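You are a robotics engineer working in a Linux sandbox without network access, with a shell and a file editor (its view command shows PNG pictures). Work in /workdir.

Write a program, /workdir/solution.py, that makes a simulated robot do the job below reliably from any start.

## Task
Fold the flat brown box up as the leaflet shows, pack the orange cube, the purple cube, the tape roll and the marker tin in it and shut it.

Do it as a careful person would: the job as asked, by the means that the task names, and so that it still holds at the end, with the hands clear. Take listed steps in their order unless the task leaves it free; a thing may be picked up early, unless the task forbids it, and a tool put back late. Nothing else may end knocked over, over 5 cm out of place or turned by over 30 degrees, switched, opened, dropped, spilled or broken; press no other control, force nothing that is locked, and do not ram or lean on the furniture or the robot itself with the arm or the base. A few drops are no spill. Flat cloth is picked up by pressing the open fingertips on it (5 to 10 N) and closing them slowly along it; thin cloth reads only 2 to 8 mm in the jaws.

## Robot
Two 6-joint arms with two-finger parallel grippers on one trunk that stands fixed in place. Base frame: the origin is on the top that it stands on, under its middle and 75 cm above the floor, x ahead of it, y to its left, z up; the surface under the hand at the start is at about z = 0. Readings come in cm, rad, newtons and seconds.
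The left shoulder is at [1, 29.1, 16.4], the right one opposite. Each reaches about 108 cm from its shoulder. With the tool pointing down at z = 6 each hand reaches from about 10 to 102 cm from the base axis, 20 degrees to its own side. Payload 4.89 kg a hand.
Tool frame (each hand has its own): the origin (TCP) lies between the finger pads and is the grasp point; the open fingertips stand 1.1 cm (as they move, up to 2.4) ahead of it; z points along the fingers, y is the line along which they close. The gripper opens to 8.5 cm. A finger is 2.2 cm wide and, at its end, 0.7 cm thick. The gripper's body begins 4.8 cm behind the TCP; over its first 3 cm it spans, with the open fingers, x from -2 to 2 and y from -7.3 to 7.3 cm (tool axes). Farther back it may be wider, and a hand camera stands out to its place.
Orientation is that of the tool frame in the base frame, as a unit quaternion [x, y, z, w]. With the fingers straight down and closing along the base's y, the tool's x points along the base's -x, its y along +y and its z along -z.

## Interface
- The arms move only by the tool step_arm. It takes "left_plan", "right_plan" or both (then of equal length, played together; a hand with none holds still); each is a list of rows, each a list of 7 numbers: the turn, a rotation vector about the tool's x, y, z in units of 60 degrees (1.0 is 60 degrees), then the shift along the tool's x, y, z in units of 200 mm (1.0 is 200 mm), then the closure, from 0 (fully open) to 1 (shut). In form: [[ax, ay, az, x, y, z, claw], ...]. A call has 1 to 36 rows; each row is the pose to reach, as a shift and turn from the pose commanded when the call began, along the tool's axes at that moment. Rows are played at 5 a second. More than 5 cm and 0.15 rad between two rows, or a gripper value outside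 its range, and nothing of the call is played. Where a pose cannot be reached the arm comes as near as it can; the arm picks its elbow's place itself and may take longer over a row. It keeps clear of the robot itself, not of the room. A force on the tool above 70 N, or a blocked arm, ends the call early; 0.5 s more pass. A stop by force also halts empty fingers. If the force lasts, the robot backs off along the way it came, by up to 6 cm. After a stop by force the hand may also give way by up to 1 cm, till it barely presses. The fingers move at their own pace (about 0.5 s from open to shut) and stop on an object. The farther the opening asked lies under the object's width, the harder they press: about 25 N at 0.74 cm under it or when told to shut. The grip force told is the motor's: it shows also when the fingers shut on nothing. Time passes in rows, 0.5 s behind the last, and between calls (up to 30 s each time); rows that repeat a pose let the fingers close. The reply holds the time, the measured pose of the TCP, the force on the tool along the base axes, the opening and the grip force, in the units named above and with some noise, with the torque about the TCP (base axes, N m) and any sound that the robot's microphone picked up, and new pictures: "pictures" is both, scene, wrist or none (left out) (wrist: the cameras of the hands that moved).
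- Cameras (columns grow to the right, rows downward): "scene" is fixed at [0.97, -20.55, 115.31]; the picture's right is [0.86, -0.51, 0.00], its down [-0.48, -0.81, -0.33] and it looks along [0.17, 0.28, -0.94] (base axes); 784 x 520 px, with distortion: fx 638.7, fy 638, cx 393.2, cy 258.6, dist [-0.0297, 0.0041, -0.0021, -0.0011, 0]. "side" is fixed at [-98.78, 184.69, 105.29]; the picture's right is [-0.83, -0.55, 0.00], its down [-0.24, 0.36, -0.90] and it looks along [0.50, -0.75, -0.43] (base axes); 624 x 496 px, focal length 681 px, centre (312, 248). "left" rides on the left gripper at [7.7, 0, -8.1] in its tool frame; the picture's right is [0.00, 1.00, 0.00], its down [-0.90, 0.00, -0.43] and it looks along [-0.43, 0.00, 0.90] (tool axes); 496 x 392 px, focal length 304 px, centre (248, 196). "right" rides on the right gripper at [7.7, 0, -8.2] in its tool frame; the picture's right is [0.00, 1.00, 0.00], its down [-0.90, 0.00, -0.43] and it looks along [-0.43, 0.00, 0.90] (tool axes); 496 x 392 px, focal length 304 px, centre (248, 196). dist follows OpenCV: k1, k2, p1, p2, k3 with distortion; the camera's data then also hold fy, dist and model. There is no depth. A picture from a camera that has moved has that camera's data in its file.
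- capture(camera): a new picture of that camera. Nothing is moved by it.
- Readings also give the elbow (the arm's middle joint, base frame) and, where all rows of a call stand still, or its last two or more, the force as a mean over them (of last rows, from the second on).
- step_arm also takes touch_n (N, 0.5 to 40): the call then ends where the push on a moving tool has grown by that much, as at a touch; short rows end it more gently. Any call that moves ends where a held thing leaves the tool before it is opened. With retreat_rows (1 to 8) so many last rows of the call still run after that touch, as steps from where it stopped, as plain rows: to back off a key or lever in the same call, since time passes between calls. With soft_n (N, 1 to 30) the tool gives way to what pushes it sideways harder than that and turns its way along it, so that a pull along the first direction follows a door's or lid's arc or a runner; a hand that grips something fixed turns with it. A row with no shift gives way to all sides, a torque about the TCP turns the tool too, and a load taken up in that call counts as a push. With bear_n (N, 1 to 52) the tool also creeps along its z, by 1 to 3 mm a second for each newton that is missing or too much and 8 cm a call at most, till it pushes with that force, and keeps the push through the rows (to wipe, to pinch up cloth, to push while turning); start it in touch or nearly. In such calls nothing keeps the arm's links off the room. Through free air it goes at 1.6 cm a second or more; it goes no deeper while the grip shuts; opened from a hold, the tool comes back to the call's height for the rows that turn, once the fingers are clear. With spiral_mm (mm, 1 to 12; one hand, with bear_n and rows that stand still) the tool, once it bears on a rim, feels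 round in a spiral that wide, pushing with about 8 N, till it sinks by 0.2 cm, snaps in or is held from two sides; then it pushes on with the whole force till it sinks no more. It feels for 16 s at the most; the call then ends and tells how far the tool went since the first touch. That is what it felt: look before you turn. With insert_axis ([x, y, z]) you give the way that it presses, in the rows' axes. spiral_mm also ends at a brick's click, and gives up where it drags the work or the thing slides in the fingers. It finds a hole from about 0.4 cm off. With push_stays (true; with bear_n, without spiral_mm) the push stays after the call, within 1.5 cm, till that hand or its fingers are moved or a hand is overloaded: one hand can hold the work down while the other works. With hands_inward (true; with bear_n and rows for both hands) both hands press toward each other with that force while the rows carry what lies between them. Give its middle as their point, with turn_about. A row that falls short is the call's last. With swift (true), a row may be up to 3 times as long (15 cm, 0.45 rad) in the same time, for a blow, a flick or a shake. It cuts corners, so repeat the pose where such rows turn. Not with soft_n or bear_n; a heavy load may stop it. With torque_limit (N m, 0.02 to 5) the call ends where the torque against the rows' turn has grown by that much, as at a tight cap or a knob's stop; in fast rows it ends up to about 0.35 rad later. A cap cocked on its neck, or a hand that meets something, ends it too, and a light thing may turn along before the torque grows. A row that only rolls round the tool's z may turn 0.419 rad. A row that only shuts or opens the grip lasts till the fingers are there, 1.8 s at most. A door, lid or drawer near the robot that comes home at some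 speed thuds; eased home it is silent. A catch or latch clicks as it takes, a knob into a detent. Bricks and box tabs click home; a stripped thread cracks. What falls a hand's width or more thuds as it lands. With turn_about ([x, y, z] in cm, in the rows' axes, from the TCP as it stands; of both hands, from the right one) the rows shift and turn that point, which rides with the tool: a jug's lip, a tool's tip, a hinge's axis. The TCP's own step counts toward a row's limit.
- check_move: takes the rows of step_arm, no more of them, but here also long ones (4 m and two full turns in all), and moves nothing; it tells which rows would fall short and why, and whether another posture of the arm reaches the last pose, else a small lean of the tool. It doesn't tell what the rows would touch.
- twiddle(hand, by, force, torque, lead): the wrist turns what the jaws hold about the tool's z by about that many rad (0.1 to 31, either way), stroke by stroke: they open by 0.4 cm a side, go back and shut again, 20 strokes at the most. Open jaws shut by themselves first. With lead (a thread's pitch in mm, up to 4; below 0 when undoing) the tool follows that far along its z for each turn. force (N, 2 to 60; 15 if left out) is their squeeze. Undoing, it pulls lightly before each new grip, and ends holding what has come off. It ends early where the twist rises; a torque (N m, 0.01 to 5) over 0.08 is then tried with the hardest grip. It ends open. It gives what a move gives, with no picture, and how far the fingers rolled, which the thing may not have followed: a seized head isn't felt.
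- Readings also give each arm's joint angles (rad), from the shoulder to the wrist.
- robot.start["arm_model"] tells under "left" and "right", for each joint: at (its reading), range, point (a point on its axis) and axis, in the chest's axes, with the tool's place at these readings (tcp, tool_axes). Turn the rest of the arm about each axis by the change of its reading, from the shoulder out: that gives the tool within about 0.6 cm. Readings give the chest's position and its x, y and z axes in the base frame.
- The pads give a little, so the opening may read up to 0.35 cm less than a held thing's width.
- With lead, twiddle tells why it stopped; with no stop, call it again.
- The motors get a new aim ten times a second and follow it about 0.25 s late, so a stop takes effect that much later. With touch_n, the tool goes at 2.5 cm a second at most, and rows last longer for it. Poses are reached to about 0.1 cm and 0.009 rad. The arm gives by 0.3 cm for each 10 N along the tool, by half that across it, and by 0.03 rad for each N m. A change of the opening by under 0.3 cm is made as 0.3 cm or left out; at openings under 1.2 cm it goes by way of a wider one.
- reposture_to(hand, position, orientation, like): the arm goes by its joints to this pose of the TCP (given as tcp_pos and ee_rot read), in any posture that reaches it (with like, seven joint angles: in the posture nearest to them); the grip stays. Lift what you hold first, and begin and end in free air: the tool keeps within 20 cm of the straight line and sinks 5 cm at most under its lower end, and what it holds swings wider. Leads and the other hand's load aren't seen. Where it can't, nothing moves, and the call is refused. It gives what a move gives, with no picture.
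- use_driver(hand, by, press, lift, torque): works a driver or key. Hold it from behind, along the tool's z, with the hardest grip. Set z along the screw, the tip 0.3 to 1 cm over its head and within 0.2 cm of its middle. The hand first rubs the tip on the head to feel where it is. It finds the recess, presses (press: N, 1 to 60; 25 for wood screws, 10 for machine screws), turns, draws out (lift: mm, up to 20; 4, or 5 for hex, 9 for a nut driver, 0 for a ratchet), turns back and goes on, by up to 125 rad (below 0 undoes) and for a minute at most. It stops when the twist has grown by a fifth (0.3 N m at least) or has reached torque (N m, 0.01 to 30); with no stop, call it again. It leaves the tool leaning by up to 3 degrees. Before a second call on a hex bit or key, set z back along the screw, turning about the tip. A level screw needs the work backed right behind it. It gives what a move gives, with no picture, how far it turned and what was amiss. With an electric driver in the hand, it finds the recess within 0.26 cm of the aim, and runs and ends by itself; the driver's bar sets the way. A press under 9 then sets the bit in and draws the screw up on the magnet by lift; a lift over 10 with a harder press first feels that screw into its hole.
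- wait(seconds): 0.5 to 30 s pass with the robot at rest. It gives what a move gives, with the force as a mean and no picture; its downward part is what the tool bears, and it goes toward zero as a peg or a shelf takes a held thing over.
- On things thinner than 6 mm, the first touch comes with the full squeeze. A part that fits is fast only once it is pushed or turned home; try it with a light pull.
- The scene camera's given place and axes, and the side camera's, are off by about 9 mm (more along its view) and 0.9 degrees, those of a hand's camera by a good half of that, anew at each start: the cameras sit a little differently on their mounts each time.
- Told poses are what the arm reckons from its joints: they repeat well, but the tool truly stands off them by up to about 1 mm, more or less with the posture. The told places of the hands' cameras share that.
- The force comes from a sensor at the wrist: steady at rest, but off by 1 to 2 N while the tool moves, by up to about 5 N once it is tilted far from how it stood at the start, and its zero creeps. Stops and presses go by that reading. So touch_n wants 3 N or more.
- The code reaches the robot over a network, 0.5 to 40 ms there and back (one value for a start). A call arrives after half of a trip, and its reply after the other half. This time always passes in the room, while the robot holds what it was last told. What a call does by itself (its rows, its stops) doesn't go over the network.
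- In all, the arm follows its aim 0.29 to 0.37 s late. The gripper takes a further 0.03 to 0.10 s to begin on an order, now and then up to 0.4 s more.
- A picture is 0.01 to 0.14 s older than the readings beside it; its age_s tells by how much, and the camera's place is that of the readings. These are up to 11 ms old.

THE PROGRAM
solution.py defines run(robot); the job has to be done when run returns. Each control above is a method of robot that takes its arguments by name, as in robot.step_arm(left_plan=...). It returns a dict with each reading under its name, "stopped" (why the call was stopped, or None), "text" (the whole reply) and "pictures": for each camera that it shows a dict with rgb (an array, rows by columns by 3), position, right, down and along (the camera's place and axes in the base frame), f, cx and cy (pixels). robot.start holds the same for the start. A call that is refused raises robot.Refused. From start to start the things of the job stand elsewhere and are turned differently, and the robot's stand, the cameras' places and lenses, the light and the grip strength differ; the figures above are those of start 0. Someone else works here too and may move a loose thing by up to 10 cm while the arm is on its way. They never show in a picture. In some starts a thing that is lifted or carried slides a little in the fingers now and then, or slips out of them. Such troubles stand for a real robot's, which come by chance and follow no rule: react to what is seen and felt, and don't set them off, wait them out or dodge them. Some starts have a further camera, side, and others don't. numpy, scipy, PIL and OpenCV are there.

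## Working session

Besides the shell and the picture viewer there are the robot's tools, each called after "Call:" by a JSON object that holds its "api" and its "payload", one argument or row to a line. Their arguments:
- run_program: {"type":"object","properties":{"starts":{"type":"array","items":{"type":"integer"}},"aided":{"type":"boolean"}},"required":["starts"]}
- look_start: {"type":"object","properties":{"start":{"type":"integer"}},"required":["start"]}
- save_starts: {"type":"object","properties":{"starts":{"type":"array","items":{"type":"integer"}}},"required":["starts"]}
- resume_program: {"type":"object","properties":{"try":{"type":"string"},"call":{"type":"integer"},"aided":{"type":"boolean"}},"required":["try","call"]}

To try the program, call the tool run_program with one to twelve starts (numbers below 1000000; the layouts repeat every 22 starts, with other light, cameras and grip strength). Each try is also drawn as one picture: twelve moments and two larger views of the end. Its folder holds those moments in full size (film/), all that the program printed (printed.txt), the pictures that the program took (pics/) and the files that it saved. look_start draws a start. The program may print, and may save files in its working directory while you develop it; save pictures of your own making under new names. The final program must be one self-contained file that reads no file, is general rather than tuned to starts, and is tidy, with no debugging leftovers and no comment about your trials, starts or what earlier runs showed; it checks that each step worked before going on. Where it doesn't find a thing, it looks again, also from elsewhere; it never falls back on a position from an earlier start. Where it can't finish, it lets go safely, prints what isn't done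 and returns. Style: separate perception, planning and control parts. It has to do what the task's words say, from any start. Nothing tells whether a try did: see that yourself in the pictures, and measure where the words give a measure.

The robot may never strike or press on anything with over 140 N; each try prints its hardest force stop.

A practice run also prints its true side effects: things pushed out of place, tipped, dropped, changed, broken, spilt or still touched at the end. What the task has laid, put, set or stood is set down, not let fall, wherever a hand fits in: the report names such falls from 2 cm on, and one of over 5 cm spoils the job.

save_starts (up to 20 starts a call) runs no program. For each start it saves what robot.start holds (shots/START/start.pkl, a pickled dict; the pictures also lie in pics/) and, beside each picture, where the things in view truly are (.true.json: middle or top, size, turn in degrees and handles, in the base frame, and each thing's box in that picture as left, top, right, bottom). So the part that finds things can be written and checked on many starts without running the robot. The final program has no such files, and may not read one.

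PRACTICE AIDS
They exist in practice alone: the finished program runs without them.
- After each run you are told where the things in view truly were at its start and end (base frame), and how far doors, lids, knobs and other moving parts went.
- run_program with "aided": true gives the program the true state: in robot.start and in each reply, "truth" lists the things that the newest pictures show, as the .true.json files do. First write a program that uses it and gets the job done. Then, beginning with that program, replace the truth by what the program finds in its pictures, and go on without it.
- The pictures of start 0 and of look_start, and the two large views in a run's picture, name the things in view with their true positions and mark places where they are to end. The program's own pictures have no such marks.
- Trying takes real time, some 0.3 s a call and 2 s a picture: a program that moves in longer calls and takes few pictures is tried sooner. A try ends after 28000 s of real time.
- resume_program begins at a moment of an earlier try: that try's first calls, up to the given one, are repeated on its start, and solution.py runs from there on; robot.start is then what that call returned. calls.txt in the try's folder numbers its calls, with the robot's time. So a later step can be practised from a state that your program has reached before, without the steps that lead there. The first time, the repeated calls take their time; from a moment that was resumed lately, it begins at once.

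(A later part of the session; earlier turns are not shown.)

```bash
cd /workdir && cat src/60_folder.py
```

```text
# ======================================================================================
# Control: getting the hands and the box into place
# ======================================================================================
PARKING = np.array([[pan, lift, elbow, lift + elbow, np.pi / 2, 0.0] for pan in np.arange(-1.8, 1.5, 0.2)
                    for lift, elbow in ((-0.3, 1.75), (-0.5, 1.7), (0.1, 1.3))])


class Bench:
    """The two hands at the box. Points and orientations are given in the box's frame."""

    def __init__(self, arms, scene, eyes):
        self.arms, self.scene, self.eyes = arms, scene, eyes

    def tip(self, hand):
        return apply(np.linalg.inv(self.scene.box), self.arms.tip(hand))

    def unfolded(self, names, least=70):
        return [name for name in names if self.scene.angles[name] < least]

    def direction(self, v):
        return self.scene.box[:3, :3] @ v

    def trace(self, hand, points, R, claw=1.0, finger=0, step=0.8, settle=0, **options):
        """Takes the fingertips through points."""
        claws = np.broadcast_to(claw, len(points))
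        poses = [self.scene.box @ at_tip(p, R, c, finger) for p, c in zip(points, claws)]
        return self.arms.follow(hand, poses, claws, step, settle, **options)

    def release(self, hand):
        if self.arms.pressing[hand]:
            self.arms.withdraw(hand, 7 * Z)

    def step_aside(self, hand, busy, places=()):
        """Parks a hand clear of `busy`, the balls of the other arm's coming poses, and of the box's coming places."""
        arms = self.arms
        self.release(hand)
        parking = np.vstack([arms.joints(hand), PARKING])
        parking[:, 5] = np.clip(parking[0, 5], -2.0, 2.0)
        balls = balls_of(hand, parking, arms.claw[hand])
        rooms = [ball_gaps(balls, GUARD, each, GUARD) for each in [*np.reshape(busy, (-1, len(RADII), 3)), arms.balls(other(hand))]]
        rooms += [clearance(replace(self.scene, box=box), hand, parking, arms.claw[hand]) for box in [self.scene.box, *places]]
        room, effort = np.min(rooms, 0), np.abs(parking - parking[0])[:, :3].sum(1)
        for i in np.argsort(effort - 2 * np.minimum(room, 4))[:6]:
            if room[i] > 0 and (i == 0 or arms.travel(self.scene, hand, parking[i], arms.claw[hand])):
                return
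        raise Failed(f"the {hand} arm has no free way to step aside")

    def bring(self, hand, goal, claw, later=()):
        """Takes a hand to a pose in the base frame. The other arm makes room for it, and for `later` poses."""
        arms = self.arms
        self.release(hand)
        busy = balls_of(hand, joints_for(hand, np.array([goal, *later])), claw)
        crowded = ball_gaps(busy, GUARD, arms.balls(other(hand)), GUARD).min() < 1.0
        if not crowded and arms.travel(self.scene, hand, goal, claw):
            return
        self.step_aside(other(hand), busy)
        if not arms.travel(self.scene, hand, goal, claw):
            self.step_aside(other(hand), balls_of(hand, joint_line(arms.joints(hand), joints_for(hand, goal), 0.3), claw))
            self.reach(hand, goal, claw)

    def reach(self, hand, goal, claw=1.0):
        """Takes a hand to a pose in the base frame while the other stays where it is."""
        if not self.arms.travel(self.scene, hand, goal, claw):
            raise Failed(f"the {hand} hand has no free way to its work")

    def bring_both(self, plan, claw):
        goals = {plan.hand: (self.scene.box @ plan.work[0], claw), other(plan.hand): (self.scene.box @ plan.helps[0][0], 1.0)}
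        apart = lambda hand: ball_gaps(balls_of(hand, joints_for(hand, goals[hand][0]), 1.0), GUARD, self.arms.balls(other(hand)), GUARD)
        for first in sorted(HANDS, key=apart, reverse=True):
            self.bring(first, *goals[first])
            if self.arms.travel(self.scene, other(first), *goals[other(first)]):
                return
        raise Failed("the hands have no free way to their work")

    def back_off(self):
        """After a mishap: sets down what is carried, lets go of the box and lifts both hands."""
        arms = self.arms
        for hand in HANDS:
            self.release(hand)
        for hand in HANDS:
            if arms.carrying[hand]:
                arms.carrying[hand] = False
                if arms.width(hand) > 1.5:
                    arms.feel(hand, -arms.tip(hand)[2] * Z, step=0.4)
            if arms.width(hand) > 0.12 and arms.squeeze(hand) > 3:
                arms.grip(hand, claw_for(arms.width(hand) + 2.0))
            if arms.tip(hand)[2] < 26:
                arms.withdraw(hand, 7 * Z)

    def view(self, points, distances, hands=HANDS, elsewhere=False, shapes=()):
        """Takes one hand's camera to where it has a good view of the points; returns that hand.
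        If it is to look from `elsewhere`, the hand has to turn well away from how it stands."""
        arms = self.arms
        for hand in HANDS:
            self.release(hand)
        for attempt in range(3):
            views = []
            for hand in (hand for hand in hands if not arms.carrying[hand]):
                found = plan_views(self.scene, hand, arms.joints(hand), arms.claw[hand], arms.balls(other(hand)),
                                   points, distances, shapes)
                views += [view for view in found if not elsewhere or gap(view[2], arms.pose(hand))[1] > 1.3][:3]
            for merit, hand, goal in sorted(views, key=lambda view: -view[0]):
                if (merit > 0.45 or attempt == 2) and arms.travel(self.scene, hand, goal, arms.claw[hand]):
                    print('   view', hand, round(merit, 2), attempt)
                    return hand
            nearest = sorted(HANDS, key=lambda hand: np.linalg.norm((arms.tip(hand) - points.mean(0))[:2]))[attempt == 0]
            with suppress(Failed):
                self.step_aside(nearest, [np.linspace(points.mean(0), points.mean(0) + 60 * Z, len(RADII))])
        raise Failed("no hand gets a view")

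    def inspect(self, *outcomes):
        """Looks at the box, and updates where it lies and which of these sets of crease angles it shows."""
        angles, sights = self.scene.angles, []
        points = [box_points(angles)[::6]] + [apply(panel_frame(name, angles), edge_points(PANELS[name].outline, 1.5, 0))
                                              for outcome in outcomes[:1] for name in outcome]
        for attempt in range(4):
            hand = self.view(apply(self.scene.box, np.concatenate(points)), (34, 42, 50)[attempt // 2:],
                             elsewhere=attempt > 0, shapes=[{**angles, **outcome} for outcome in outcomes])
            sights = sights[-1:] + [self.eyes.look(hand)]
            if self.eyes.find_box(sights, outcomes, (14, 14, 48) if attempt < 2 else (24, 24, 180)):
                return
        raise Failed("the box is not seen as it should be")

    def pin(self, hand, keys, force=40.0):
        """Presses the box down with the shut fingers, from the first key pose at the second."""
        target = self.scene.box @ keys[1]
        self.arms.follow(hand, [shifted(target, 0.8 * Z)], step=1.5)
        if not self.arms.feel(hand, -1.6 * Z):
            raise Failed("there is nothing to press on")
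        self.arms.press(hand, force)
        print('   pin', self.tip(hand).round(1), keys[1][:3, 2].round(1), self.arms.force(hand))

    def slide(self, way):
        """Slides the box along a way, as far as one grip takes it."""
        arms, scene = self.arms, self.scene
        hand, keys, count, claw = plan_slide(scene, way)
        if hand is None:
            raise Failed("no hand can slide the box")
        poses = way[:count] @ keys[1]
        self.step_aside(other(hand), balls_of(hand, joints_for(hand, poses[::3]), claw), way[:count:3])
        self.bring(hand, scene.box @ keys[0], claw)
        if not self.eyes.confirm_box([hand]):
            return
        if claw:
            arms.follow(hand, [scene.box @ keys[1]], step=1.5)
            arms.follow(hand, [arms.aim[hand]] * 3, [claw_for(1.4), claw_for(0.9), 1.0], settle=1)
            if arms.width(hand) < 0.12:
                arms.withdraw(hand, 7 * Z)
                raise Failed("the wall is not between the fingers")
            if arms.follow(hand, [*poses[2::2], poses[-1]], step=2.5, settle=1, touch_n=12.0):
                print('   BUMP', arms.force(hand))
                count = 1 + np.argmin([gap(T, arms.pose(hand))[0] + 15 * gap(T, arms.pose(hand))[1] for T in poses])
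            arms.grip(hand, claw)
        else:
            self.drag(hand, way[:count], keys[1])
        scene.box = way[count - 1]
        arms.withdraw(hand, 7 * Z)

    def drag(self, hand, way, grip):
        """Drags the flat blank by friction; the fingers slip a little, so they go farther than it should."""
        arms = self.arms
        arms.follow(hand, [shifted(self.scene.box @ grip, 0.8 * Z)], step=1.5)
        if not arms.feel(hand, -1.6 * Z):
            raise Failed("there is nothing to press on")
        arms.shift(hand, -0.45 * Z, settle=2)
        sunk = (arms.aim[hand] - way[0] @ grip)[2, 3] * Z
        arms.follow(hand, shifted(way[1:] @ grip, sunk), step=1.5, settle=2)

    def tow(self, way, hand, hold):
        """Takes the box along a way by the lid that a hand holds."""
        self.step_aside(other(hand), balls_of(hand, joints_for(hand, way[::3] @ hold), 1.0), way[::3])
        self.arms.follow(hand, way[1:] @ hold, step=1.2, settle=2)
        self.scene.box = way[-1]

    def make_room(self, strokes_for, holding=None):
        """Moves the box, if need be, to where one of the strokes has room. Returns the plan."""
        scene, goal = self.scene, None
        for _ in range(10):
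            strokes, table = strokes_for(), Table(scene, holding)
            plans = [plan_stroke(scene, stroke) for stroke in strokes if table.room_at(scene.box[None], stroke.points)[0] > -0.3]
            plan = max(filter(None, plans), key=lambda plan: plan.score, default=None)
            if plan is not None and plan.score > 1.0:
                return plan
            table.explore()
            if goal is None or not np.isfinite(table.effort[goal[1]]):
                goal = table.best_of(strokes)
            if plan is not None and plan.room > 0.2 and plan.score > goal[2].score - 0.5:
                return plan
            print('  move to', table.place(goal[1])[:2, 3], yaw_of(table.place(goal[1])).round(), 'for', goal[2].stroke.name, round(goal[2].room, 1))
            if holding:
                self.tow(table.way_to(goal[1]), *holding)
            else:
                self.slide(table.way_to(goal[1]))
                self.inspect()
        raise Failed("the box does not come to a place with room to work")

    def take_up(self, strokes_for, claw=1.0):
        """Makes room for one of the strokes and brings both hands there. Returns the plan."""
        for _ in range(4):
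            plan = self.make_room(strokes_for)
            print('plan', plan.stroke.name, plan.hand, round(plan.room, 1), round(plan.score, 1), 'off', plan.offset, 'z', plan.work[0][:3, 2].round(1), 't', round(self.arms.reply['time_s']))
            self.bring_both(plan, claw)
            if self.eyes.confirm_box(HANDS):
                return plan
            self.inspect()
        raise Failed("the box does not stay where it was seen")


# ======================================================================================
# Control: the folds
# ======================================================================================
class Folder(Bench):
    """Carries out the planned strokes."""

    def find_edge(self, hand, R, edge, outward):
        """Feels for the table beside a flap's edge, then bears on the edge. Returns the fingertips' aim."""
        arms, inward = self.arms, self.direction(-outward)
        if edge[2] > 1.3:
            self.trace(hand, [edge + 2.5 * outward - 0.9 * Z], R, step=2.0)
            return edge + FINGER * outward - 0.9 * Z
        self.trace(hand, [edge * [1, 1, 0] + 1.6 * outward + 0.6 * Z], R, step=2.0, settle=3)
        zero = arms.force(hand)
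        on_table = arms.feel(hand, -1.2 * Z)
        if self.tip(hand)[2] > 0.26:
            raise Failed("the card's edge is not where it was seen")
        if edge[2] > 0.3 or not on_table:
            arms.shift(hand, (edge[2] - 0.25 - self.tip(hand)[2]) * Z)
        arms.feel(hand, 1.7 * inward, 6.0)
        arms.shift(hand, 0.1 * inward - 0.03 * Z, settle=2)
        while (self.tip(hand) - edge) @ outward > -0.3:
            push = arms.force(hand) - zero
            missing = 14.5 + push @ inward + 0.6 * max(push[2], 0)
            print('   edge', self.tip(hand).round(2), (self.scene.box[:3, :3].T @ push).round(1))
            if missing < 1.0:
                return apply(np.linalg.inv(self.scene.box) @ arms.aim[hand], [0, 0, tip_ahead(1.0)])
            arms.shift(hand, min(0.025 * missing + 0.03, 0.2) * inward, settle=2)
        raise Failed("the card's edge is not where it was seen")

    def fold_flap(self, plan, hold):
        """Bears on a flap's edge, so that friction takes it along, folds it over and holds it while the crease sets."""
        hand, name, R = plan.hand, plan.stroke.name, plan.work[0][:3, :3]
        flap, peak, start = FLAPS[name], PEAKS[name.split()[-1]], max(self.scene.angles[name], 0.0)
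        self.pin(other(hand), plan.helps[0], 50.0)
        edge = self.find_edge(hand, R, flap_point(flap, plan.offset, *flap.length * heading(start)[:2]), flap.outward)
        swept = [(flap.length - 0.45) * (heading(deg) - heading(start)) for deg in np.arange(start, 101, 5)]
        point = lambda deg: pressing_point(flap, plan.offset, deg)
        self.trace(hand, [edge + out * flap.outward + up * Z for out, up, _ in swept]
                   + [point(deg) for deg in np.linspace(100, peak, 7)], R)
        self.arms.wait(hold)
        self.eyes.check(self.scene, 'peak', hand)
        clear = flap_point(flap, plan.offset, 4.0 if name == "inner" else 3.0, flap.length - 1.0)
        self.trace(hand, [point(deg) for deg in (peak - 20, 100)] + [clear, clear + 5 * Z], R, step=1.5)
        self.scene.angles[name] = 0.55 * peak

    def fold_ear(self, plan):
        hand, name, R = plan.hand, plan.stroke.name, plan.work[0][:3, :3]
        self.pin(other(hand), plan.helps[0])
        path = ear_path(name, self.scene.angles, R, 16)
        self.trace(hand, path[:1], R, step=2.0, settle=1)
        if self.trace(hand, path[1:], R, touch_n=12.0):
            raise Failed("the ear is caught")
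        self.arms.wait(2.5)
        self.scene.angles[name] = 84
        self.eyes.check(self.scene, 'peak', hand)
        self.trace(hand, [*path[-2:7:-1], path[8] + 6 * Z], R, step=1.5)

    def raise_front(self, plan):
        """Bends the inner wall up, takes it between the fingers and pulls the front wall up by it."""
        hand, R = plan.hand, plan.work[0][:3, :3]
        self.fold_flap(plan, 0.5)
        self.arms.press(other(hand), 25.0)
        self.trace(hand, [(0, -16.2, 9), (0, -16.2, 2.3)], R, 0.25, step=2.0)
        self.trace(hand, [(0, -15.55, 2.3)], R, 1.0, step=0.15, settle=2)
        self.eyes.check(self.scene, 'pinched', hand)
        if self.arms.width(hand) < 0.12:
            raise Failed("the inner wall is not between the fingers")
        arc = [(0, -9.9 - 5.65 * cos, 2.3 + 5.65 * sin) for cos, sin, _ in map(heading, np.linspace(0, 91, 14))]
        self.trace(hand, arc, R)
        self.arms.wait(2.0)
        self.trace(hand, [(0, -11.0, 7.8), (0, -12.5, 8), (0, -12.5, 13)], R, [1.0, 0.1, 0.1], step=1.0)
        self.scene.angles.update(front=47, inner=23)

    def roll_inner(self, plan):
        """Pushes the inner wall over the ears, pinches it to the front wall and presses its tabs home."""
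        arms, hand, helper, x, R = self.arms, plan.hand, other(plan.hand), plan.offset, plan.work[0][:3, :3]
        clicks = arms.clicks
        self.pin(helper, plan.helps[0])
        self.trace(hand, [(x, -17, 7.5)], R, step=2.0)
        arc = [(x, -10.2 + 3.4 * sin - 0.5 * cos, 5.6 + 3.0 * cos + 0.3 * sin) for cos, sin, _ in map(heading, range(15, 96, 10))]
        self.trace(hand, [(x, -12, 8), (x, -10.7, 8.4), *arc], R)
        self.eyes.check(self.scene, 'arc', hand)
        inside, wide = int(np.sign(R[1, 1])), claw_for(5.0)
        self.trace(hand, [(x, -6.2, 6.3)] * 8, R, np.linspace(1, wide, 8), inside)
        self.trace(hand, [(x, -5.6, 4.0), (x, -5.6, 2.0)], R, wide, inside, step=0.4)
        self.eyes.check(self.scene, 'down', hand)
        pinch = lambda widths: self.trace(hand, [(x, -10.1 + max(w, 0.95) / 2, 2.0) for w in widths], R,
                                          [claw_for(w) for w in widths], step=0.2, settle=3)
        pinch((3.5, 2.5, 1.8))
        self.eyes.check(self.scene, 'pinch', hand)
        self.release(helper)
        for width in (1.3, 1.0, 0.7, 0.0):
            pinch((width,))
        self.eyes.check(self.scene, 'pinched', hand)
        self.scene.angles.update(front=90, rim=90, inner=90)
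        self.latch(hand, shifted(plan.helps[1], [0, 0.2, 0.3]), clicks + 2)
        arms.grip(hand, claw_for(3.0))
        arms.withdraw(hand, 9 * Z)

    def latch(self, pincher, keys, clicks):
        """Presses on the rim while the pinch is eased and renewed, until the tabs have clicked and the rim is level."""
        arms, hand = self.arms, other(pincher)
        self.reach(hand, self.scene.box @ keys[0])
        for _ in range(3):
            self.pin(hand, keys, 46.0)
            for width in (1.3, 1.0, 0.0) * 3:
                arms.grip(pincher, claw_for(width))
            self.eyes.check(self.scene, 'ratchet', hand)
            astray = max(RIM_Y - self.tip(hand)[1], 0.0)
            self.release(hand)
            if arms.clicks >= clicks and astray < 0.3:
                return
            keys = shifted(keys, 0.4 * astray * Y)

    def ride(self, plan):
        """Bears on the lid's far edge with the inside of the rear finger and so swings the lid up.
        Returns the hand's orientation without the lean that the ride adds."""
        arms, hand, box = self.arms, plan.hand, self.scene.box
        points, leans = riding_way(self.scene.angles)
        R = turn(X, leans[0]) @ plan.work[0][:3, :3]
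        poses = np.array([box @ riding_pose(R, point + plan.offset * X, lean) for point, lean in zip(points, leans)])
        self.pin(other(hand), plan.helps[0])
        arms.follow(hand, [box @ plan.work[1]], step=2.0, settle=1)
        if not arms.feel(hand, -0.7 * Z):
            droop = np.interp(apply(box, points[0])[0], [TABLE_REAR - 20, TABLE_REAR - 9], [1.0, -0.05])
            arms.shift(hand, -droop * Z)
        arms.shift(hand, self.direction(-2.0 * Y), step=0.5, settle=1)
        t=arms.feel(hand, self.direction(-1.6 * Y), 5.0); print('   bears',t,box[:3,:3].T@(arms.aim[hand]-poses[0])[:3,3])
        found = (arms.aim[hand] - poses[0])[:3, 3] + self.direction(-0.05 * Y)
        self.eyes.check(self.scene, 'on', hand)
        fading = np.clip(np.linspace(1.5, -1.5, len(poses)), 0, 1)[:, None]
        arms.follow(hand, shifted(poses, fading * found), step=1.5, settle=2)
        self.eyes.check(self.scene, 'ridden', hand)
        return R

    def take_lid(self, hand, poses):
        """Squeezes the flap to the upright lid, which folds it, and takes hold of both."""
        arms = self.arms
        for goal, (*_, width) in zip(poses, SQUEEZING):
            arms.follow(hand, [self.scene.box @ goal], claw_for(width), step=0.4, settle=2)
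            if arms.width(hand) > width + 0.7:
                raise Failed("the flap does not fold between the fingers")
        for _ in range(3):
            arms.grip(hand, 1.0)
            print('   grip', arms.width(hand), arms.squeeze(hand))
            if arms.squeeze(hand) > 10:
                break
            arms.grip(hand, claw_for(1.3))
        self.check_lid(hand)

    def check_lid(self, holder):
        if not 0.45 < self.arms.width(holder) < 1.6:
            raise Failed("the lid is not between the fingers")

    def grip_height(self, hand, R, x):
        """How far above its usual place the hand holds the lid. A lid that a raised back wall bears gives way
        as the fingers slide down it, so it is pushed on until the wall lies on the table."""
        if not stands_up(self.scene.angles):
            return 0.0
        usual = self.scene.box @ raising_pose(R, x, 0)
        self.arms.follow(hand, [shifted(usual, -0.5 * Z)], step=0.2, touch_n=12.0)
        print('   height', (self.arms.pose(hand) - usual)[:3, 3], self.arms.force(hand))
        return (self.arms.pose(hand) - usual)[2, 3] + 0.1

    def raise_back(self, hand, R, x, higher):
        """Stands the back wall up by the held lid and keeps it there while its crease sets."""
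        arms, squeeze = self.arms, self.arms.squeeze(hand)
        poses = shifted([self.scene.box @ raising_pose(R, x, back, squeeze) for back in range(4, 83, 6)], higher * Z)
        arms.follow(hand, poses, step=0.3)
        arms.wait(8.0)
        self.eyes.check(self.scene, 'back up', hand)
        arms.follow(hand, poses[-4:-3], step=0.7)

    def fold_back_and_wings(self, plan):
        """Takes hold of the lid, stands the back wall up by it, and holds it while the other hand folds its wings."""
        arms, scene, hand = self.arms, self.scene, plan.hand
        R = self.ride(plan)
        try:
            arms.press(other(hand), 25.0)
            self.take_lid(hand, squeezing_poses(R, plan.offset, scene.angles))
            higher = self.grip_height(hand, R, plan.offset)
            self.raise_back(hand, R, plan.offset, higher)
            hold = shifted(plan.work[-1], higher * HELD_AXES @ Z)
            arms.follow(hand, [scene.box @ hold], step=0.7, settle=1)
            scene.angles.update(HELD)
            self.release(other(hand))
            self.eyes.check(self.scene, 'held', hand)
            for _ in range(4):
                self.check_lid(hand)
                strokes = [wing_stroke(name, scene.angles, hand, hold) for name in self.unfolded(WINGS)]
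                if strokes:
                    self.fold_wing(self.make_room(lambda: strokes, (hand, hold)))
        finally:
            scene.angles.update(LET_GO)
            arms.follow(hand, [arms.aim[hand]] * 4, [claw_for(width) for width in (2.0, 3.5, 5.0, 7.0)], settle=3)
            arms.withdraw(hand, 7 * Z)

    def fold_wing(self, plan):
        """Folds a wing of the held lid. The push twists the lid in its grip and pries that open,
        so the holding hand turns against it by as much as its opening tells."""
        arms, holder, name, keys = self.arms, plan.hand, plan.stroke.name, plan.helps[0]
        hand, sign, R = other(holder), SIGN[name.split()[0]], keys[0][:3, :3]
        print('wing', name, round(plan.room, 1), round(plan.score, 1), 't', round(self.arms.reply['time_s']))
        held, width, peak = arms.aim[holder], arms.width(holder), PEAKS["wing"]
        point, pivot, twist = lambda deg: wing_point(sign, R, deg), arms.tip(holder), 0.0
        self.reach(hand, self.scene.box @ keys[0])
        self.check_lid(holder)
        self.trace(hand, [point(-25)], R, step=1.5, settle=3)
        zero, stages, up = arms.force(hand), (-25, 10, 22, 33, 44, 56, 72, 90, peak), self.direction(HELD_AXES @ Z)
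        for start, end in zip(stages, stages[1:]):
            shares = np.minimum(np.arange(1, (end - start) // 6 + 4) / ((end - start) // 6 + 1), 1)
            pried = np.degrees(np.clip(arms.width(holder) - width, 0, 0.7) / 2.2)
            wanted = (pried + 4.0) * np.interp(end, [0, 30, 56, 90], [0, 1, 1, 0])
            arms.play(hand, [(self.scene.box @ at_tip(point(start + share * (end - start)), R), 1.0) for share in shares],
                      [(hinge(pivot, up, sign * (twist + share * (wanted - twist))) @ held, 1.0) for share in shares])
            twist = wanted
            print('      ', end, round(twist, 1), arms.width(holder), np.linalg.norm(arms.force(hand) - zero).round(1), end='')
        arms.follow(holder, [held], step=0.5)
        arms.wait(5.0)
        resists = np.linalg.norm(arms.force(hand) - zero) > 2.4
        print('   wing push', np.linalg.norm(arms.force(hand) - zero).round(1)); self.eyes.check(self.scene, 'wing', hand)
        self.scene.angles[name] = 86 * resists
        way_back = np.array([*map(point, range(peak - 15, 70, -15)), point(75) + [3 * sign, -3, 2]])
        self.trace(hand, way_back + (not resists) * 2.5 * HELD_AXES @ Z, R, step=1.5)

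    def shut(self, plan):
        """Pushes the lid up and over from behind, and presses it in."""
        arms, hand, x, R, angles = self.arms, plan.hand, plan.offset, plan.work[0][:3, :3], self.scene.angles
        arms.follow(other(hand), [self.scene.box @ plan.helps[0][1]], step=1.5)
        arms.follow(hand, [self.scene.box @ plan.work[1]], step=2.0)
        way = lambda *stages: [shutting_point(R, x, *stage) for a, b in zip(stages, stages[1:]) for stage in np.linspace(a, b, 5)[1:]]
        self.trace(hand, way((angles["back"] - 15, angles["lid"], 14), *SHUTTING[:3]), R, step=1.5)
        self.eyes.check(self.scene, 'low', hand)
        jammed = self.trace(hand, way(*SHUTTING[2:4]), R, touch_n=12)
        self.eyes.check(self.scene, 'up', hand)
        jammed = jammed or self.trace(hand, way(*SHUTTING[3:5]), R, touch_n=12)
        self.eyes.check(self.scene, 'half', hand)
        if jammed or self.trace(hand, way(*SHUTTING[4:]), R, touch_n=12):
            raise Failed("the lid is caught")
        arms.wait(4.0)
        self.eyes.check(self.scene, 'shut', hand)
        arms.withdraw(hand, 7 * Z)
        arms.withdraw(other(hand), self.direction([0, -2, 7]))


# ======================================================================================
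# Control: the packing
# ======================================================================================
class Packer(Bench):
    """Carries the goods into the box."""

    def take(self, plan):
        """Takes a good up where it is seen from just above."""
        arms, scene, hand, name = self.arms, self.scene, plan.hand, plan.stroke.name
        width, planned = GOODS[name].width, scene.goods[name]
        self.bring(hand, plan.offset[0], claw_for(width + 2.5), scene.box @ plan.work)
        if not self.eyes.find_good([self.eyes.look(hand)], name, planned, 1.5) or gap(planned, scene.goods[name])[1] > 0.3:
            raise Failed(f"the {name} is no longer where it was seen")
        grasp = scene.goods[name] @ np.linalg.inv(planned) @ plan.offset[1]
        arms.follow(hand, [shifted(grasp, 4.5 * Z)], step=1.5)
        if arms.follow(hand, [grasp], step=0.45, settle=1, touch_n=8.0):
            raise Failed(f"the fingers do not pass the {name}")
        arms.grip(hand, 1.0)
        print('   took', name, arms.width(hand), arms.squeeze(hand), arms.force(hand))
        if abs(arms.width(hand) - width) > 0.7:
            arms.grip(hand, claw_for(width + 2.5))
            raise Failed(f"the {name} is not between the fingers")
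        scene.forget(name)
        arms.carrying[hand] = True
        arms.shift(hand, 9 * Z, step=1.5)

    def put(self, plan):
        """Sets the held good down in the box."""
        arms, scene, hand, name = self.arms, self.scene, plan.hand, plan.stroke.name
        width = GOODS[name].width
        self.bring(hand, scene.box @ plan.work[0], 1.0)
        if not self.eyes.confirm_box([hand]):
            self.inspect()
            self.bring(hand, scene.box @ plan.work[0], 1.0)
        if abs(arms.width(hand) - width) > 0.7:
            raise Failed(f"the {name} slipped out of the fingers")
        arms.follow(hand, [scene.box @ shifted(plan.work[1], 2.0 * Z)], step=1.5, settle=1)
        arms.feel(hand, -2.6 * Z, 4.0, 0.2)
        print('   put', name, self.tip(hand), arms.width(hand), arms.force(hand))
        arms.carrying[hand] = False
        arms.grip(hand, claw_for(width + 1.2))
        spot = planar(*arms.tip(hand)[:2], 0)
        arms.withdraw(hand, 9 * Z)
        if not self.eyes.find_good([self.eyes.look(hand)], name, spot, 5):
            raise Failed(f"the {name} is not where it was set down")

    def search(self, name, near):
        """Looks for a good near a pose, then in the box and on the tray, then all over the table."""
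        self.scene.forget(name)
        wide = [planar(x, y, 0) for y in (0, -30, 30, -60, 60) for x in (15, 42)]
        for k, place in enumerate([near, self.scene.box, self.scene.tray, near, *wide]):
            with suppress(Failed):
                hand = self.view(apply(place, ring(11.0, 2.0, 12)), (28, 36), elsewhere=k == 3)
                if self.eyes.find_good([self.eyes.look(hand)], name, place, 20):
                    return
        raise Failed(f"the {name} is nowhere to be seen")

    def count_goods(self):
        """Makes sure that all goods lie in the box."""
        sight = self.eyes.look(self.view(apply(self.scene.box, ring(9.0, 2.0, 12, True)), (28, 36)))
        for name in [name for name in GOODS if not self.eyes.find_good([sight], name, self.scene.box, 11)]:
            self.search(name, self.scene.box)
```

```bash
cd /workdir && cat runs/086_start6/debug.txt | cut -c1-220 | head -120
```

```text
   pattern leaflet 1.0
   survey fit 0.99 0.91 685.5
   pattern leaflet 0.94
   pattern tray 0.99
     = find_furniture True call 32 log 11 ([15.6, 23.2], 14)
      T find_furniture err=(0.1, 0.0, 0, 0)
   pattern orange cube 0.4
   pattern purple cube 0.74
   pattern tape roll 0.59
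   pattern marker tin 0.96
   view right 0.83 0
   pattern orange cube 1.0
   view left 0.49 0
   view left 0.46 0
   view right 0.49 0
   view right 0.44 2
   pattern leaflet 0.96
   survey fit 0.99 0.95 1099.0
   pattern leaflet 0.98
   pattern tray 1.0
     = find_furniture True call 45 log 16 ([15.6, 23.1], 14)
      T find_furniture err=(0.1, 0.0, 0, 0)
plan right side right 2.5 1.6 off -5 z [ 0.  0. -1.] t 105
   confirm 1.0 0.99 61.0 0.05 0.2
      T confirm_box err=(0.1, 0.1, 0, 0)
   press [-3.2 12.2 50.7] [-1.2  4.8 51.1] [-0.01  0.02 -0.01]
   pin [-6.6 -5.1  0.6] [ 0.4 -0.  -0.9] [-1.2  4.8 51.1]
   edge [14.89 -5.01  0.05] [ 3.5 -0.4  0.8]
   edge [14.85 -5.    0.04] [ 8.2 -0.2  0.3]
   edge [14.77 -5.02  0.06] [12.5  0.4 -0.2]
   edge [14.74 -5.03  0.08] [14.8  0.1 -0.5]
   peak [ 6.6 -4.9  2.6] F [ 1.3 -0.4 10.8] w 0.0 call 63
   view left 0.56 0
   fit 1.0 0.98 103.0 {'right side': 85}
     = find_box True call 67 log 19 ([15.6, 23.2], 14)
      T find_box RBE=-6.0 RFE=-6.0 Rside=83.5 err=(0.2, 0.0, 0, 0)
  move to [22. 23.] 45.0 for left side 2.7
   confirm 1.0 0.99 43.5 0.14 0.0
      T confirm_box err=(0.1, 0.1, 0, 0)
   view left 0.58 0
   fit 1.0 0.98 119.0 {}
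     = find_box True call 77 log 21 ([22.3, 23.0], 45)
      T find_box err=(0.2, -0.2, 0, 0)
plan left side left 2.7 2.1 off 0 z [ 0.  0. -1.] t 196
   confirm 1.0 0.99 68.0 0.16 0.5
      T confirm_box err=(0.0, -0.1, -1, 0)
   press [ -7.1 -13.9  51.9] [-3.1 -5.3 49.2] [0. 0. 0.]
   pin [ 6.6 -0.1  0.3] [ 0.   0.4 -0.9] [-3.1 -5.3 49.2]
   edge [-14.93   0.01   0.03] [-3.5  0.7  1.5]
   edge [-14.85   0.01   0.  ] [-9.6  1.1  2.3]
   edge [-14.8    0.03   0.02] [-12.9  -0.2   0.2]
   edge [-14.74   0.02   0.  ] [-14.1   0.5   2. ]
   edge [-14.68   0.03   0.02] [-15.7   0.7  -0.3]
   peak [-6.6 -0.   2.1] F [-0.2  0.1  0. ] w 0.0 call 96
   view right 0.65 0
   fit 0.99 0.97 129.0 {'left side': -1}
     = find_box True call 100 log 24 ([22.1, 23.1], 44)
      T find_box Lside=4.7 err=(0.2, 0.0, 0, 0)
plan left side left 2.7 2.1 off 0 z [ 0.  0. -1.] t 250
   confirm 1.0 0.99 67.0 0.11 0.3
      T confirm_box err=(0.1, 0.1, 0, 0)
   press [ -9.2 -13.3  49.7] [-3.4 -5.  49. ] [-0.01 -0.01  0.  ]
   pin [ 6.6 -0.1  0.3] [ 0.   0.4 -0.9] [-3.4 -5.  49. ]
   edge [-15.42   0.06  -0.01] [-3.6  1.4  0.1]
   edge [-15.4    0.05  -0.02] [-11.9   2.7   3.1]
   edge [-15.33   0.02   0.01] [-15.9   1.3   2.7]
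   peak [-6.6 -0.   2.2] F [-0.6 -0.2  0.1] w 0.0 call 116
   view right 0.65 0
   fit 0.98 0.97 129.5 {'left side': 0}
     = find_box True call 120 log 27 ([22.1, 23.0], 44)
      T find_box err=(0.1, -0.0, 0, 0)
plan left side left 2.7 2.1 off 0 z [ 0.  0. -1.] t 293
   confirm 1.0 0.99 67.0 0.11 0.2
      T confirm_box err=(0.0, 0.0, 0, 0)
   press [ -8.4 -13.8  51.9] [-3.3 -4.4 49.1] [-0.01 -0.01  0.  ]
   pin [ 6.7 -0.   0.3] [ 0.   0.4 -0.9] [-3.3 -4.4 49.1]
   edge [-15.4    0.02   0.03] [-3.8  0.7  1. ]
   edge [-15.37   0.01   0.03] [-12.3   1.9   2.1]
   edge [-15.36   0.02   0.08] [-14.5  -0.2   2. ]
   edge [-15.31   0.01   0.08] [-16.6   0.5   2.4]
   peak [-6.6 -0.   2.1] F [-0.6 -0.   0.6] w 0.0 call 137
   view right 0.65 0
   fit 0.98 0.97 130.0 {'left side': 0}
     = find_box True call 141 log 30 ([22.1, 22.9], 44)
      T find_box err=(0.2, -0.0, 0, 0)
plan left side left 2.7 2.1 off 0 z [ 0.  0. -1.] t 337
   confirm 1.0 0.99 68.0 0.09 0.2
      T confirm_box err=(0.1, 0.0, 0, 0)
   press [ -9.7 -13.7  50.2] [-2.7 -3.8 49.7] [ 0.   -0.01  0.  ]
   pin [6.6 0.  0.3] [ 0.   0.4 -0.9] [-2.7 -3.8 49.7]
   edge [-15.44   0.04   0.01] [-3.2  2.1  1.7]
   edge [-15.41   0.03   0.05] [-11.3   2.4   1.3]
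   edge [-15.35   0.03   0.03] [-15.7   1.1   2.1]
   peak [-6.6 -0.   2.2] F [-0.3 -0.3  0.4] w 0.0 call 157
   view right 0.65 0
   fit 0.98 0.97 130.5 {'left side': 0}
     = find_box True call 161 log 33 ([22.1, 22.9], 44)
      T find_box err=(0.1, -0.0, 0, 0)
Stopped, because left side: it does not stay folded. Not done: fold the box's walls; fold its lid; pack the goods; shut the box
real 640.3383576869965
```

```bash
cd /workdir && for s in 3 8 15 9 11; do echo "== $s"; grep -n -A14 "plan shut" runs/086_start$s/debug.txt | cut -c1-260 | head -34; done
```

```text
== 3
249:plan shut right 1.8 1.6 off 2 z [-0.  -0.2 -1. ] t 1097
250-   confirm 0.89 0.84 140.5 0.07 0.1
251-      T confirm_box err=(-0.0, 0.0, 0, 0)
252-   low [ 1.9 12.1  8.4] F [-0.8  1.4  0.7] w 0.0 call 441
253-   up [1.9 8.5 8.1] F [0.3 8.3 5.8] w 0.0 call 442
254-   half [1.9 7.7 8. ] F [-0.9  0.8  1.1] w 0.0 call 443
255-RETRY the lid is caught
256-   view right 0.78 0
257-   fit 1.0 0.9 147.5 {'back': 46, 'lid': 16}
258-     = find_box True call 447 log 81 ([13.2, 17.4], -91)
259-      T find_box err=(-0.2, 0.1, 0, 0) lid=21.3
260:plan shut right 1.8 1.6 off 2 z [-0.  -0.2 -1. ] t 1126
261-   confirm 0.8 0.84 107.5 0.12 0.1
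262-      T confirm_box err=(-0.1, 0.0, 0, 0)
263-   low [ 2.1 12.1  8.3] F [-0.7  1.4  0.6] w 0.0 call 454
264-   up [2.  8.5 8. ] F [-0.2  7.6  4.8] w 0.0 call 455
265-   half [2.  7.6 8. ] F [-0.5  3.1  2. ] w 0.0 call 456
266-RETRY the lid is caught
267-   view right 0.78 0
268-   fit 0.97 0.9 148.5 {'back': 47, 'lid': 15}
269-     = find_box True call 460 log 84 ([12.0, 17.4], -91)
270-      T find_box err=(-0.1, 0.0, 1, 0)
271:plan shut right 1.8 1.6 off 2 z [-0.  -0.2 -1. ] t 1153
272-   confirm 0.85 0.76 119.0 0.12 0.1
273-      T confirm_box err=(-0.0, 0.1, 1, 0)
274-   low [ 2.  12.   8.4] F [-0.3  1.3  0.5] w 0.0 call 468
275-   up [1.9 8.5 8.2] F [-0.5 10.1  5.8] w 0.0 call 469
276-   half [1.9 7.5 8.2] F [-0.1  1.7  2.9] w 0.0 call 470
277-RETRY the lid is caught
278-   view right 0.78 0
279-   fit 0.96 0.9 149.0 {'back': 48, 'lid': 14}
280-     = find_box True call 474 log 87 ([10.8, 17.5], -92)
281-      T find_box err=(-0.1, 0.0, 0, 0) inner=92.5 rim=86.7
282:plan shut right 1.6 1.4 off 2 z [-0.  -0.2 -1. ] t 1184
== 8
260:plan shut left 1.7 1.5 off 2 z [-0.  -0.2 -1. ] t 1084
261-   confirm 1.0 0.87 121.5 0.24 0.2
262-      T confirm_box err=(-0.1, 0.0, 0, 0)
263-   low [ 2.  12.1  8.5] F [-0.6 -0.6  1.2] w 0.0 call 465
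264-   up [ 2.  10.3  8.6] F [-0.4 -0.6  1.5] w 0.0 call 466
265-   half [ 2.  10.3  8.6] F [-0.4 -0.6  1.5] w 0.0 call 466
266-RETRY the lid is caught
267-   view left 0.77 0
268-   fit 1.0 0.92 130.5 {'back': 24, 'lid': 29}
269-     = find_box True call 470 log 85 ([29.0, -12.4], 15)
270-      T find_box err=(-0.0, -0.1, 0, 0) inner=89.7
271:plan shut left 1.7 1.5 off 2 z [-0.  -0.2 -1. ] t 1112
272-   confirm 1.0 0.87 125.0 0.21 0.1
273-      T confirm_box err=(-0.2, 0.0, 0, 0)
274-   low [ 2.  12.2  8.4] F [-0.5 -0.5  1.2] w 0.0 call 477
275-   up [ 2.1 10.5  8.5] F [-0.5 -0.5  1. ] w 0.0 call 478
276-   half [ 2.1 10.5  8.5] F [-0.5 -0.5  1. ] w 0.0 call 478
277-RETRY the lid is caught
278-   view left 0.77 0
279-   fit 1.0 0.92 129.5 {'back': 25, 'lid': 28}
280-     = find_box True call 482 log 88 ([29.1, -12.9], 15)
281-      T find_box err=(-0.0, -0.1, 0, 0) rim=89.1
282:plan shut left 1.7 1.5 off 2 z [-0.  -0.2 -1. ] t 1137
283-   confirm 1.0 0.86 125.0 0.18 0.0
284-      T confirm_box err=(-0.2, 0.0, 0, 0)
285-   low [ 2.  12.1  8.4] F [-0.6 -1.3  1. ] w 0.0 call 489
286-   up [ 2.  10.5  8.5] F [-0.9 -0.6  0.7] w 0.0 call 490
287-   half [ 2.  10.5  8.5] F [-0.9 -0.6  0.7] w 0.0 call 490
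288-RETRY the lid is caught
289-   view left 0.77 0
290-   fit 1.0 0.92 131.5 {'back': 24, 'lid': 28}
291-     = find_box True call 494 log 91 ([29.2, -13.5], 15)
292-      T find_box err=(0.0, -0.1, 0, 0)
293:plan shut left 1.7 1.5 off 2 z [-0.  -0.2 -1. ] t 1162
== 15
307:plan shut right 1.7 1.1 off -2 z [-0.2 -0.2 -0.9] t 1266
308-   confirm 0.79 0.86 123.5 0.13 0.3
309-      T confirm_box err=(0.0, 0.2, 0, 0)
310-   low [-2.3 12.2  8.4] F [0.8 0.6 0.5] w 0.0 call 532
311-   up [-2.5 10.2  8.6] F [1.9 0.9 0. ] w 0.0 call 533
312-   half [-2.5 10.2  8.6] F [1.9 0.9 0. ] w 0.0 call 533
313-RETRY the lid is caught
314-   view right 0.78 0
315-   fit 1.0 0.87 120.5 {'back': 25, 'lid': 28}
316-     = find_box True call 537 log 96 ([7.9, 18.9], -64)
317-      T find_box err=(0.2, 0.1, 0, 0) inner=97.8
318:plan shut right 1.7 0.9 off -2 z [-0.2 -0.2 -0.9] t 1303
319-   confirm 0.82 0.88 143.0 0.09 0.2
320-      T confirm_box Lwing=85.5 err=(0.1, 0.2, -1, 0)
321-   low [-2.4 12.1  8.5] F [1.1 0.8 0.3] w 0.0 call 544
322-   up [-2.5 11.1  8.7] F [1.2 2.  1. ] w 0.0 call 545
323-   half [-2.5 11.1  8.7] F [1.2 2.  1. ] w 0.0 call 545
324-RETRY the lid is caught
325-   view right 0.77 0
326-   fit 0.87 0.9 117.5 {'back': 21, 'lid': 23}
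327-     = find_box True call 549 log 99 ([6.3, 19.1], -63)
328-      T find_box err=(0.2, 0.0, 0, 0) rim=80.9
329:plan shut right 1.4 0.8 off 2 z [-0.2 -0.2 -0.9] t 1327
330-   confirm 1.0 0.94 92.5 0.14 0.1
331-      T confirm_box Rwing=83.2 err=(0.1, 0.1, 0, 0) lid=25.8
332-STOP stopped in row 25 (right hand): the force on the tool passed its limit at 92 N (the readings are from after the stop); the commanded pose is now the measured one [ 1.65 -0.13  2.61  2.54  1.82  2.11] [ 1.04  0.39  1.48  1.8   1.21 -2.59]
333-RETRY the right hand's move ended early (stopped in row 25 (right hand): the force on the tool passed its limit at 92 N (the readings are from after the stop); the commanded pose is now the measured one)
334-   view right 0.76 0
335-   fit 1.0 0.83 114.5 {'back': 12, 'lid': 40}
336-     = find_box True call 560 log 102 ([5.9, 19.3], -63)
337-      T find_box err=(0.1, 0.2, 0, 0) flap=101.7 inner=99.6
338-  move to [ 6. 19.] -65.0 for shut 1.7
339-   confirm 1.0 0.79 23.5 0.08 0.0
340-      T confirm_box back=11.5 err=(0.1, 0.1, 0, 0)
== 9
275:plan shut right 1.7 1.1 off -2 z [-0.2 -0.2 -0.9] t 1111
276-   confirm 0.82 0.86 152.5 0.14 0.5
277-      T confirm_box err=(0.1, 0.2, 0, 0)
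278-   low [-2.3 12.2  8.4] F [-0.1  1.   2.5] w 0.0 call 475
279-   up [-2.5  8.3  7.7] F [0.5 2.5 2.7] w 0.0 call 476
280-   half [-2.5  5.9  7.4] F [-0.5  2.   2.5] w 0.0 call 477
281-   shut [-2.5 -5.   5.4] F [-0.6  0.2  3.2] w 0.0 call 479
282-      T shut Lwing=87.8 err=(0.1, 0.2, 0, 0) lid=90.7
283-   KEY 481 right hand out of reach, approached as far as the arm can row 4 (row 4: the arm would meet the other arm; short by 0.9 cm and 0.0 rad)
284-STOP out of reach [ 1.54 -0.18  2.65  2.55  1.82  2.04] [ 1.19  0.28  1.84  2.08  1.23 -2.48]
285-   view right 0.78 0
286-   fit 1.0 0.84 92.5 {'back': 90, 'lid': 90}
287-     = find_box True call 484 log 90 ([11.0, 17.0], -60)
288-      T find_box err=(0.1, 0.1, 0, 0)
289-The box is folded, packed and shut.
== 11
250:plan shut left 1.8 1.6 off 2 z [-0.  -0.2 -1. ] t 981
251-   confirm 1.0 0.88 123.5 0.12 0.1
252-      T confirm_box err=(-0.0, 0.0, 0, 0)
253-   low [ 1.9 12.2  8.3] F [-1.1  0.6  2. ] w 0.0 call 438
254-   up [2.  8.4 7.7] F [-0.9  1.   2. ] w 0.0 call 439
255-   half [1.9 6.  7.3] F [-0.2  1.3  1.9] w 0.0 call 440
256-   shut [ 2.  -5.1  5.2] F [-1.1 -0.1  1.6] w 0.0 call 442
257-      T shut Lwing=87.9 err=(0.0, 0.5, 0, 0) lid=90.8
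258-   view left 0.78 0
259-   fit 1.0 0.96 84.5 {'back': 90, 'lid': 90}
260-     = find_box True call 447 log 84 ([26.0, -11.5], 5)
261-      T find_box err=(0.0, -0.1, 0, 0)
262-The box is folded, packed and shut.
263-real 1741.2764253616333
```

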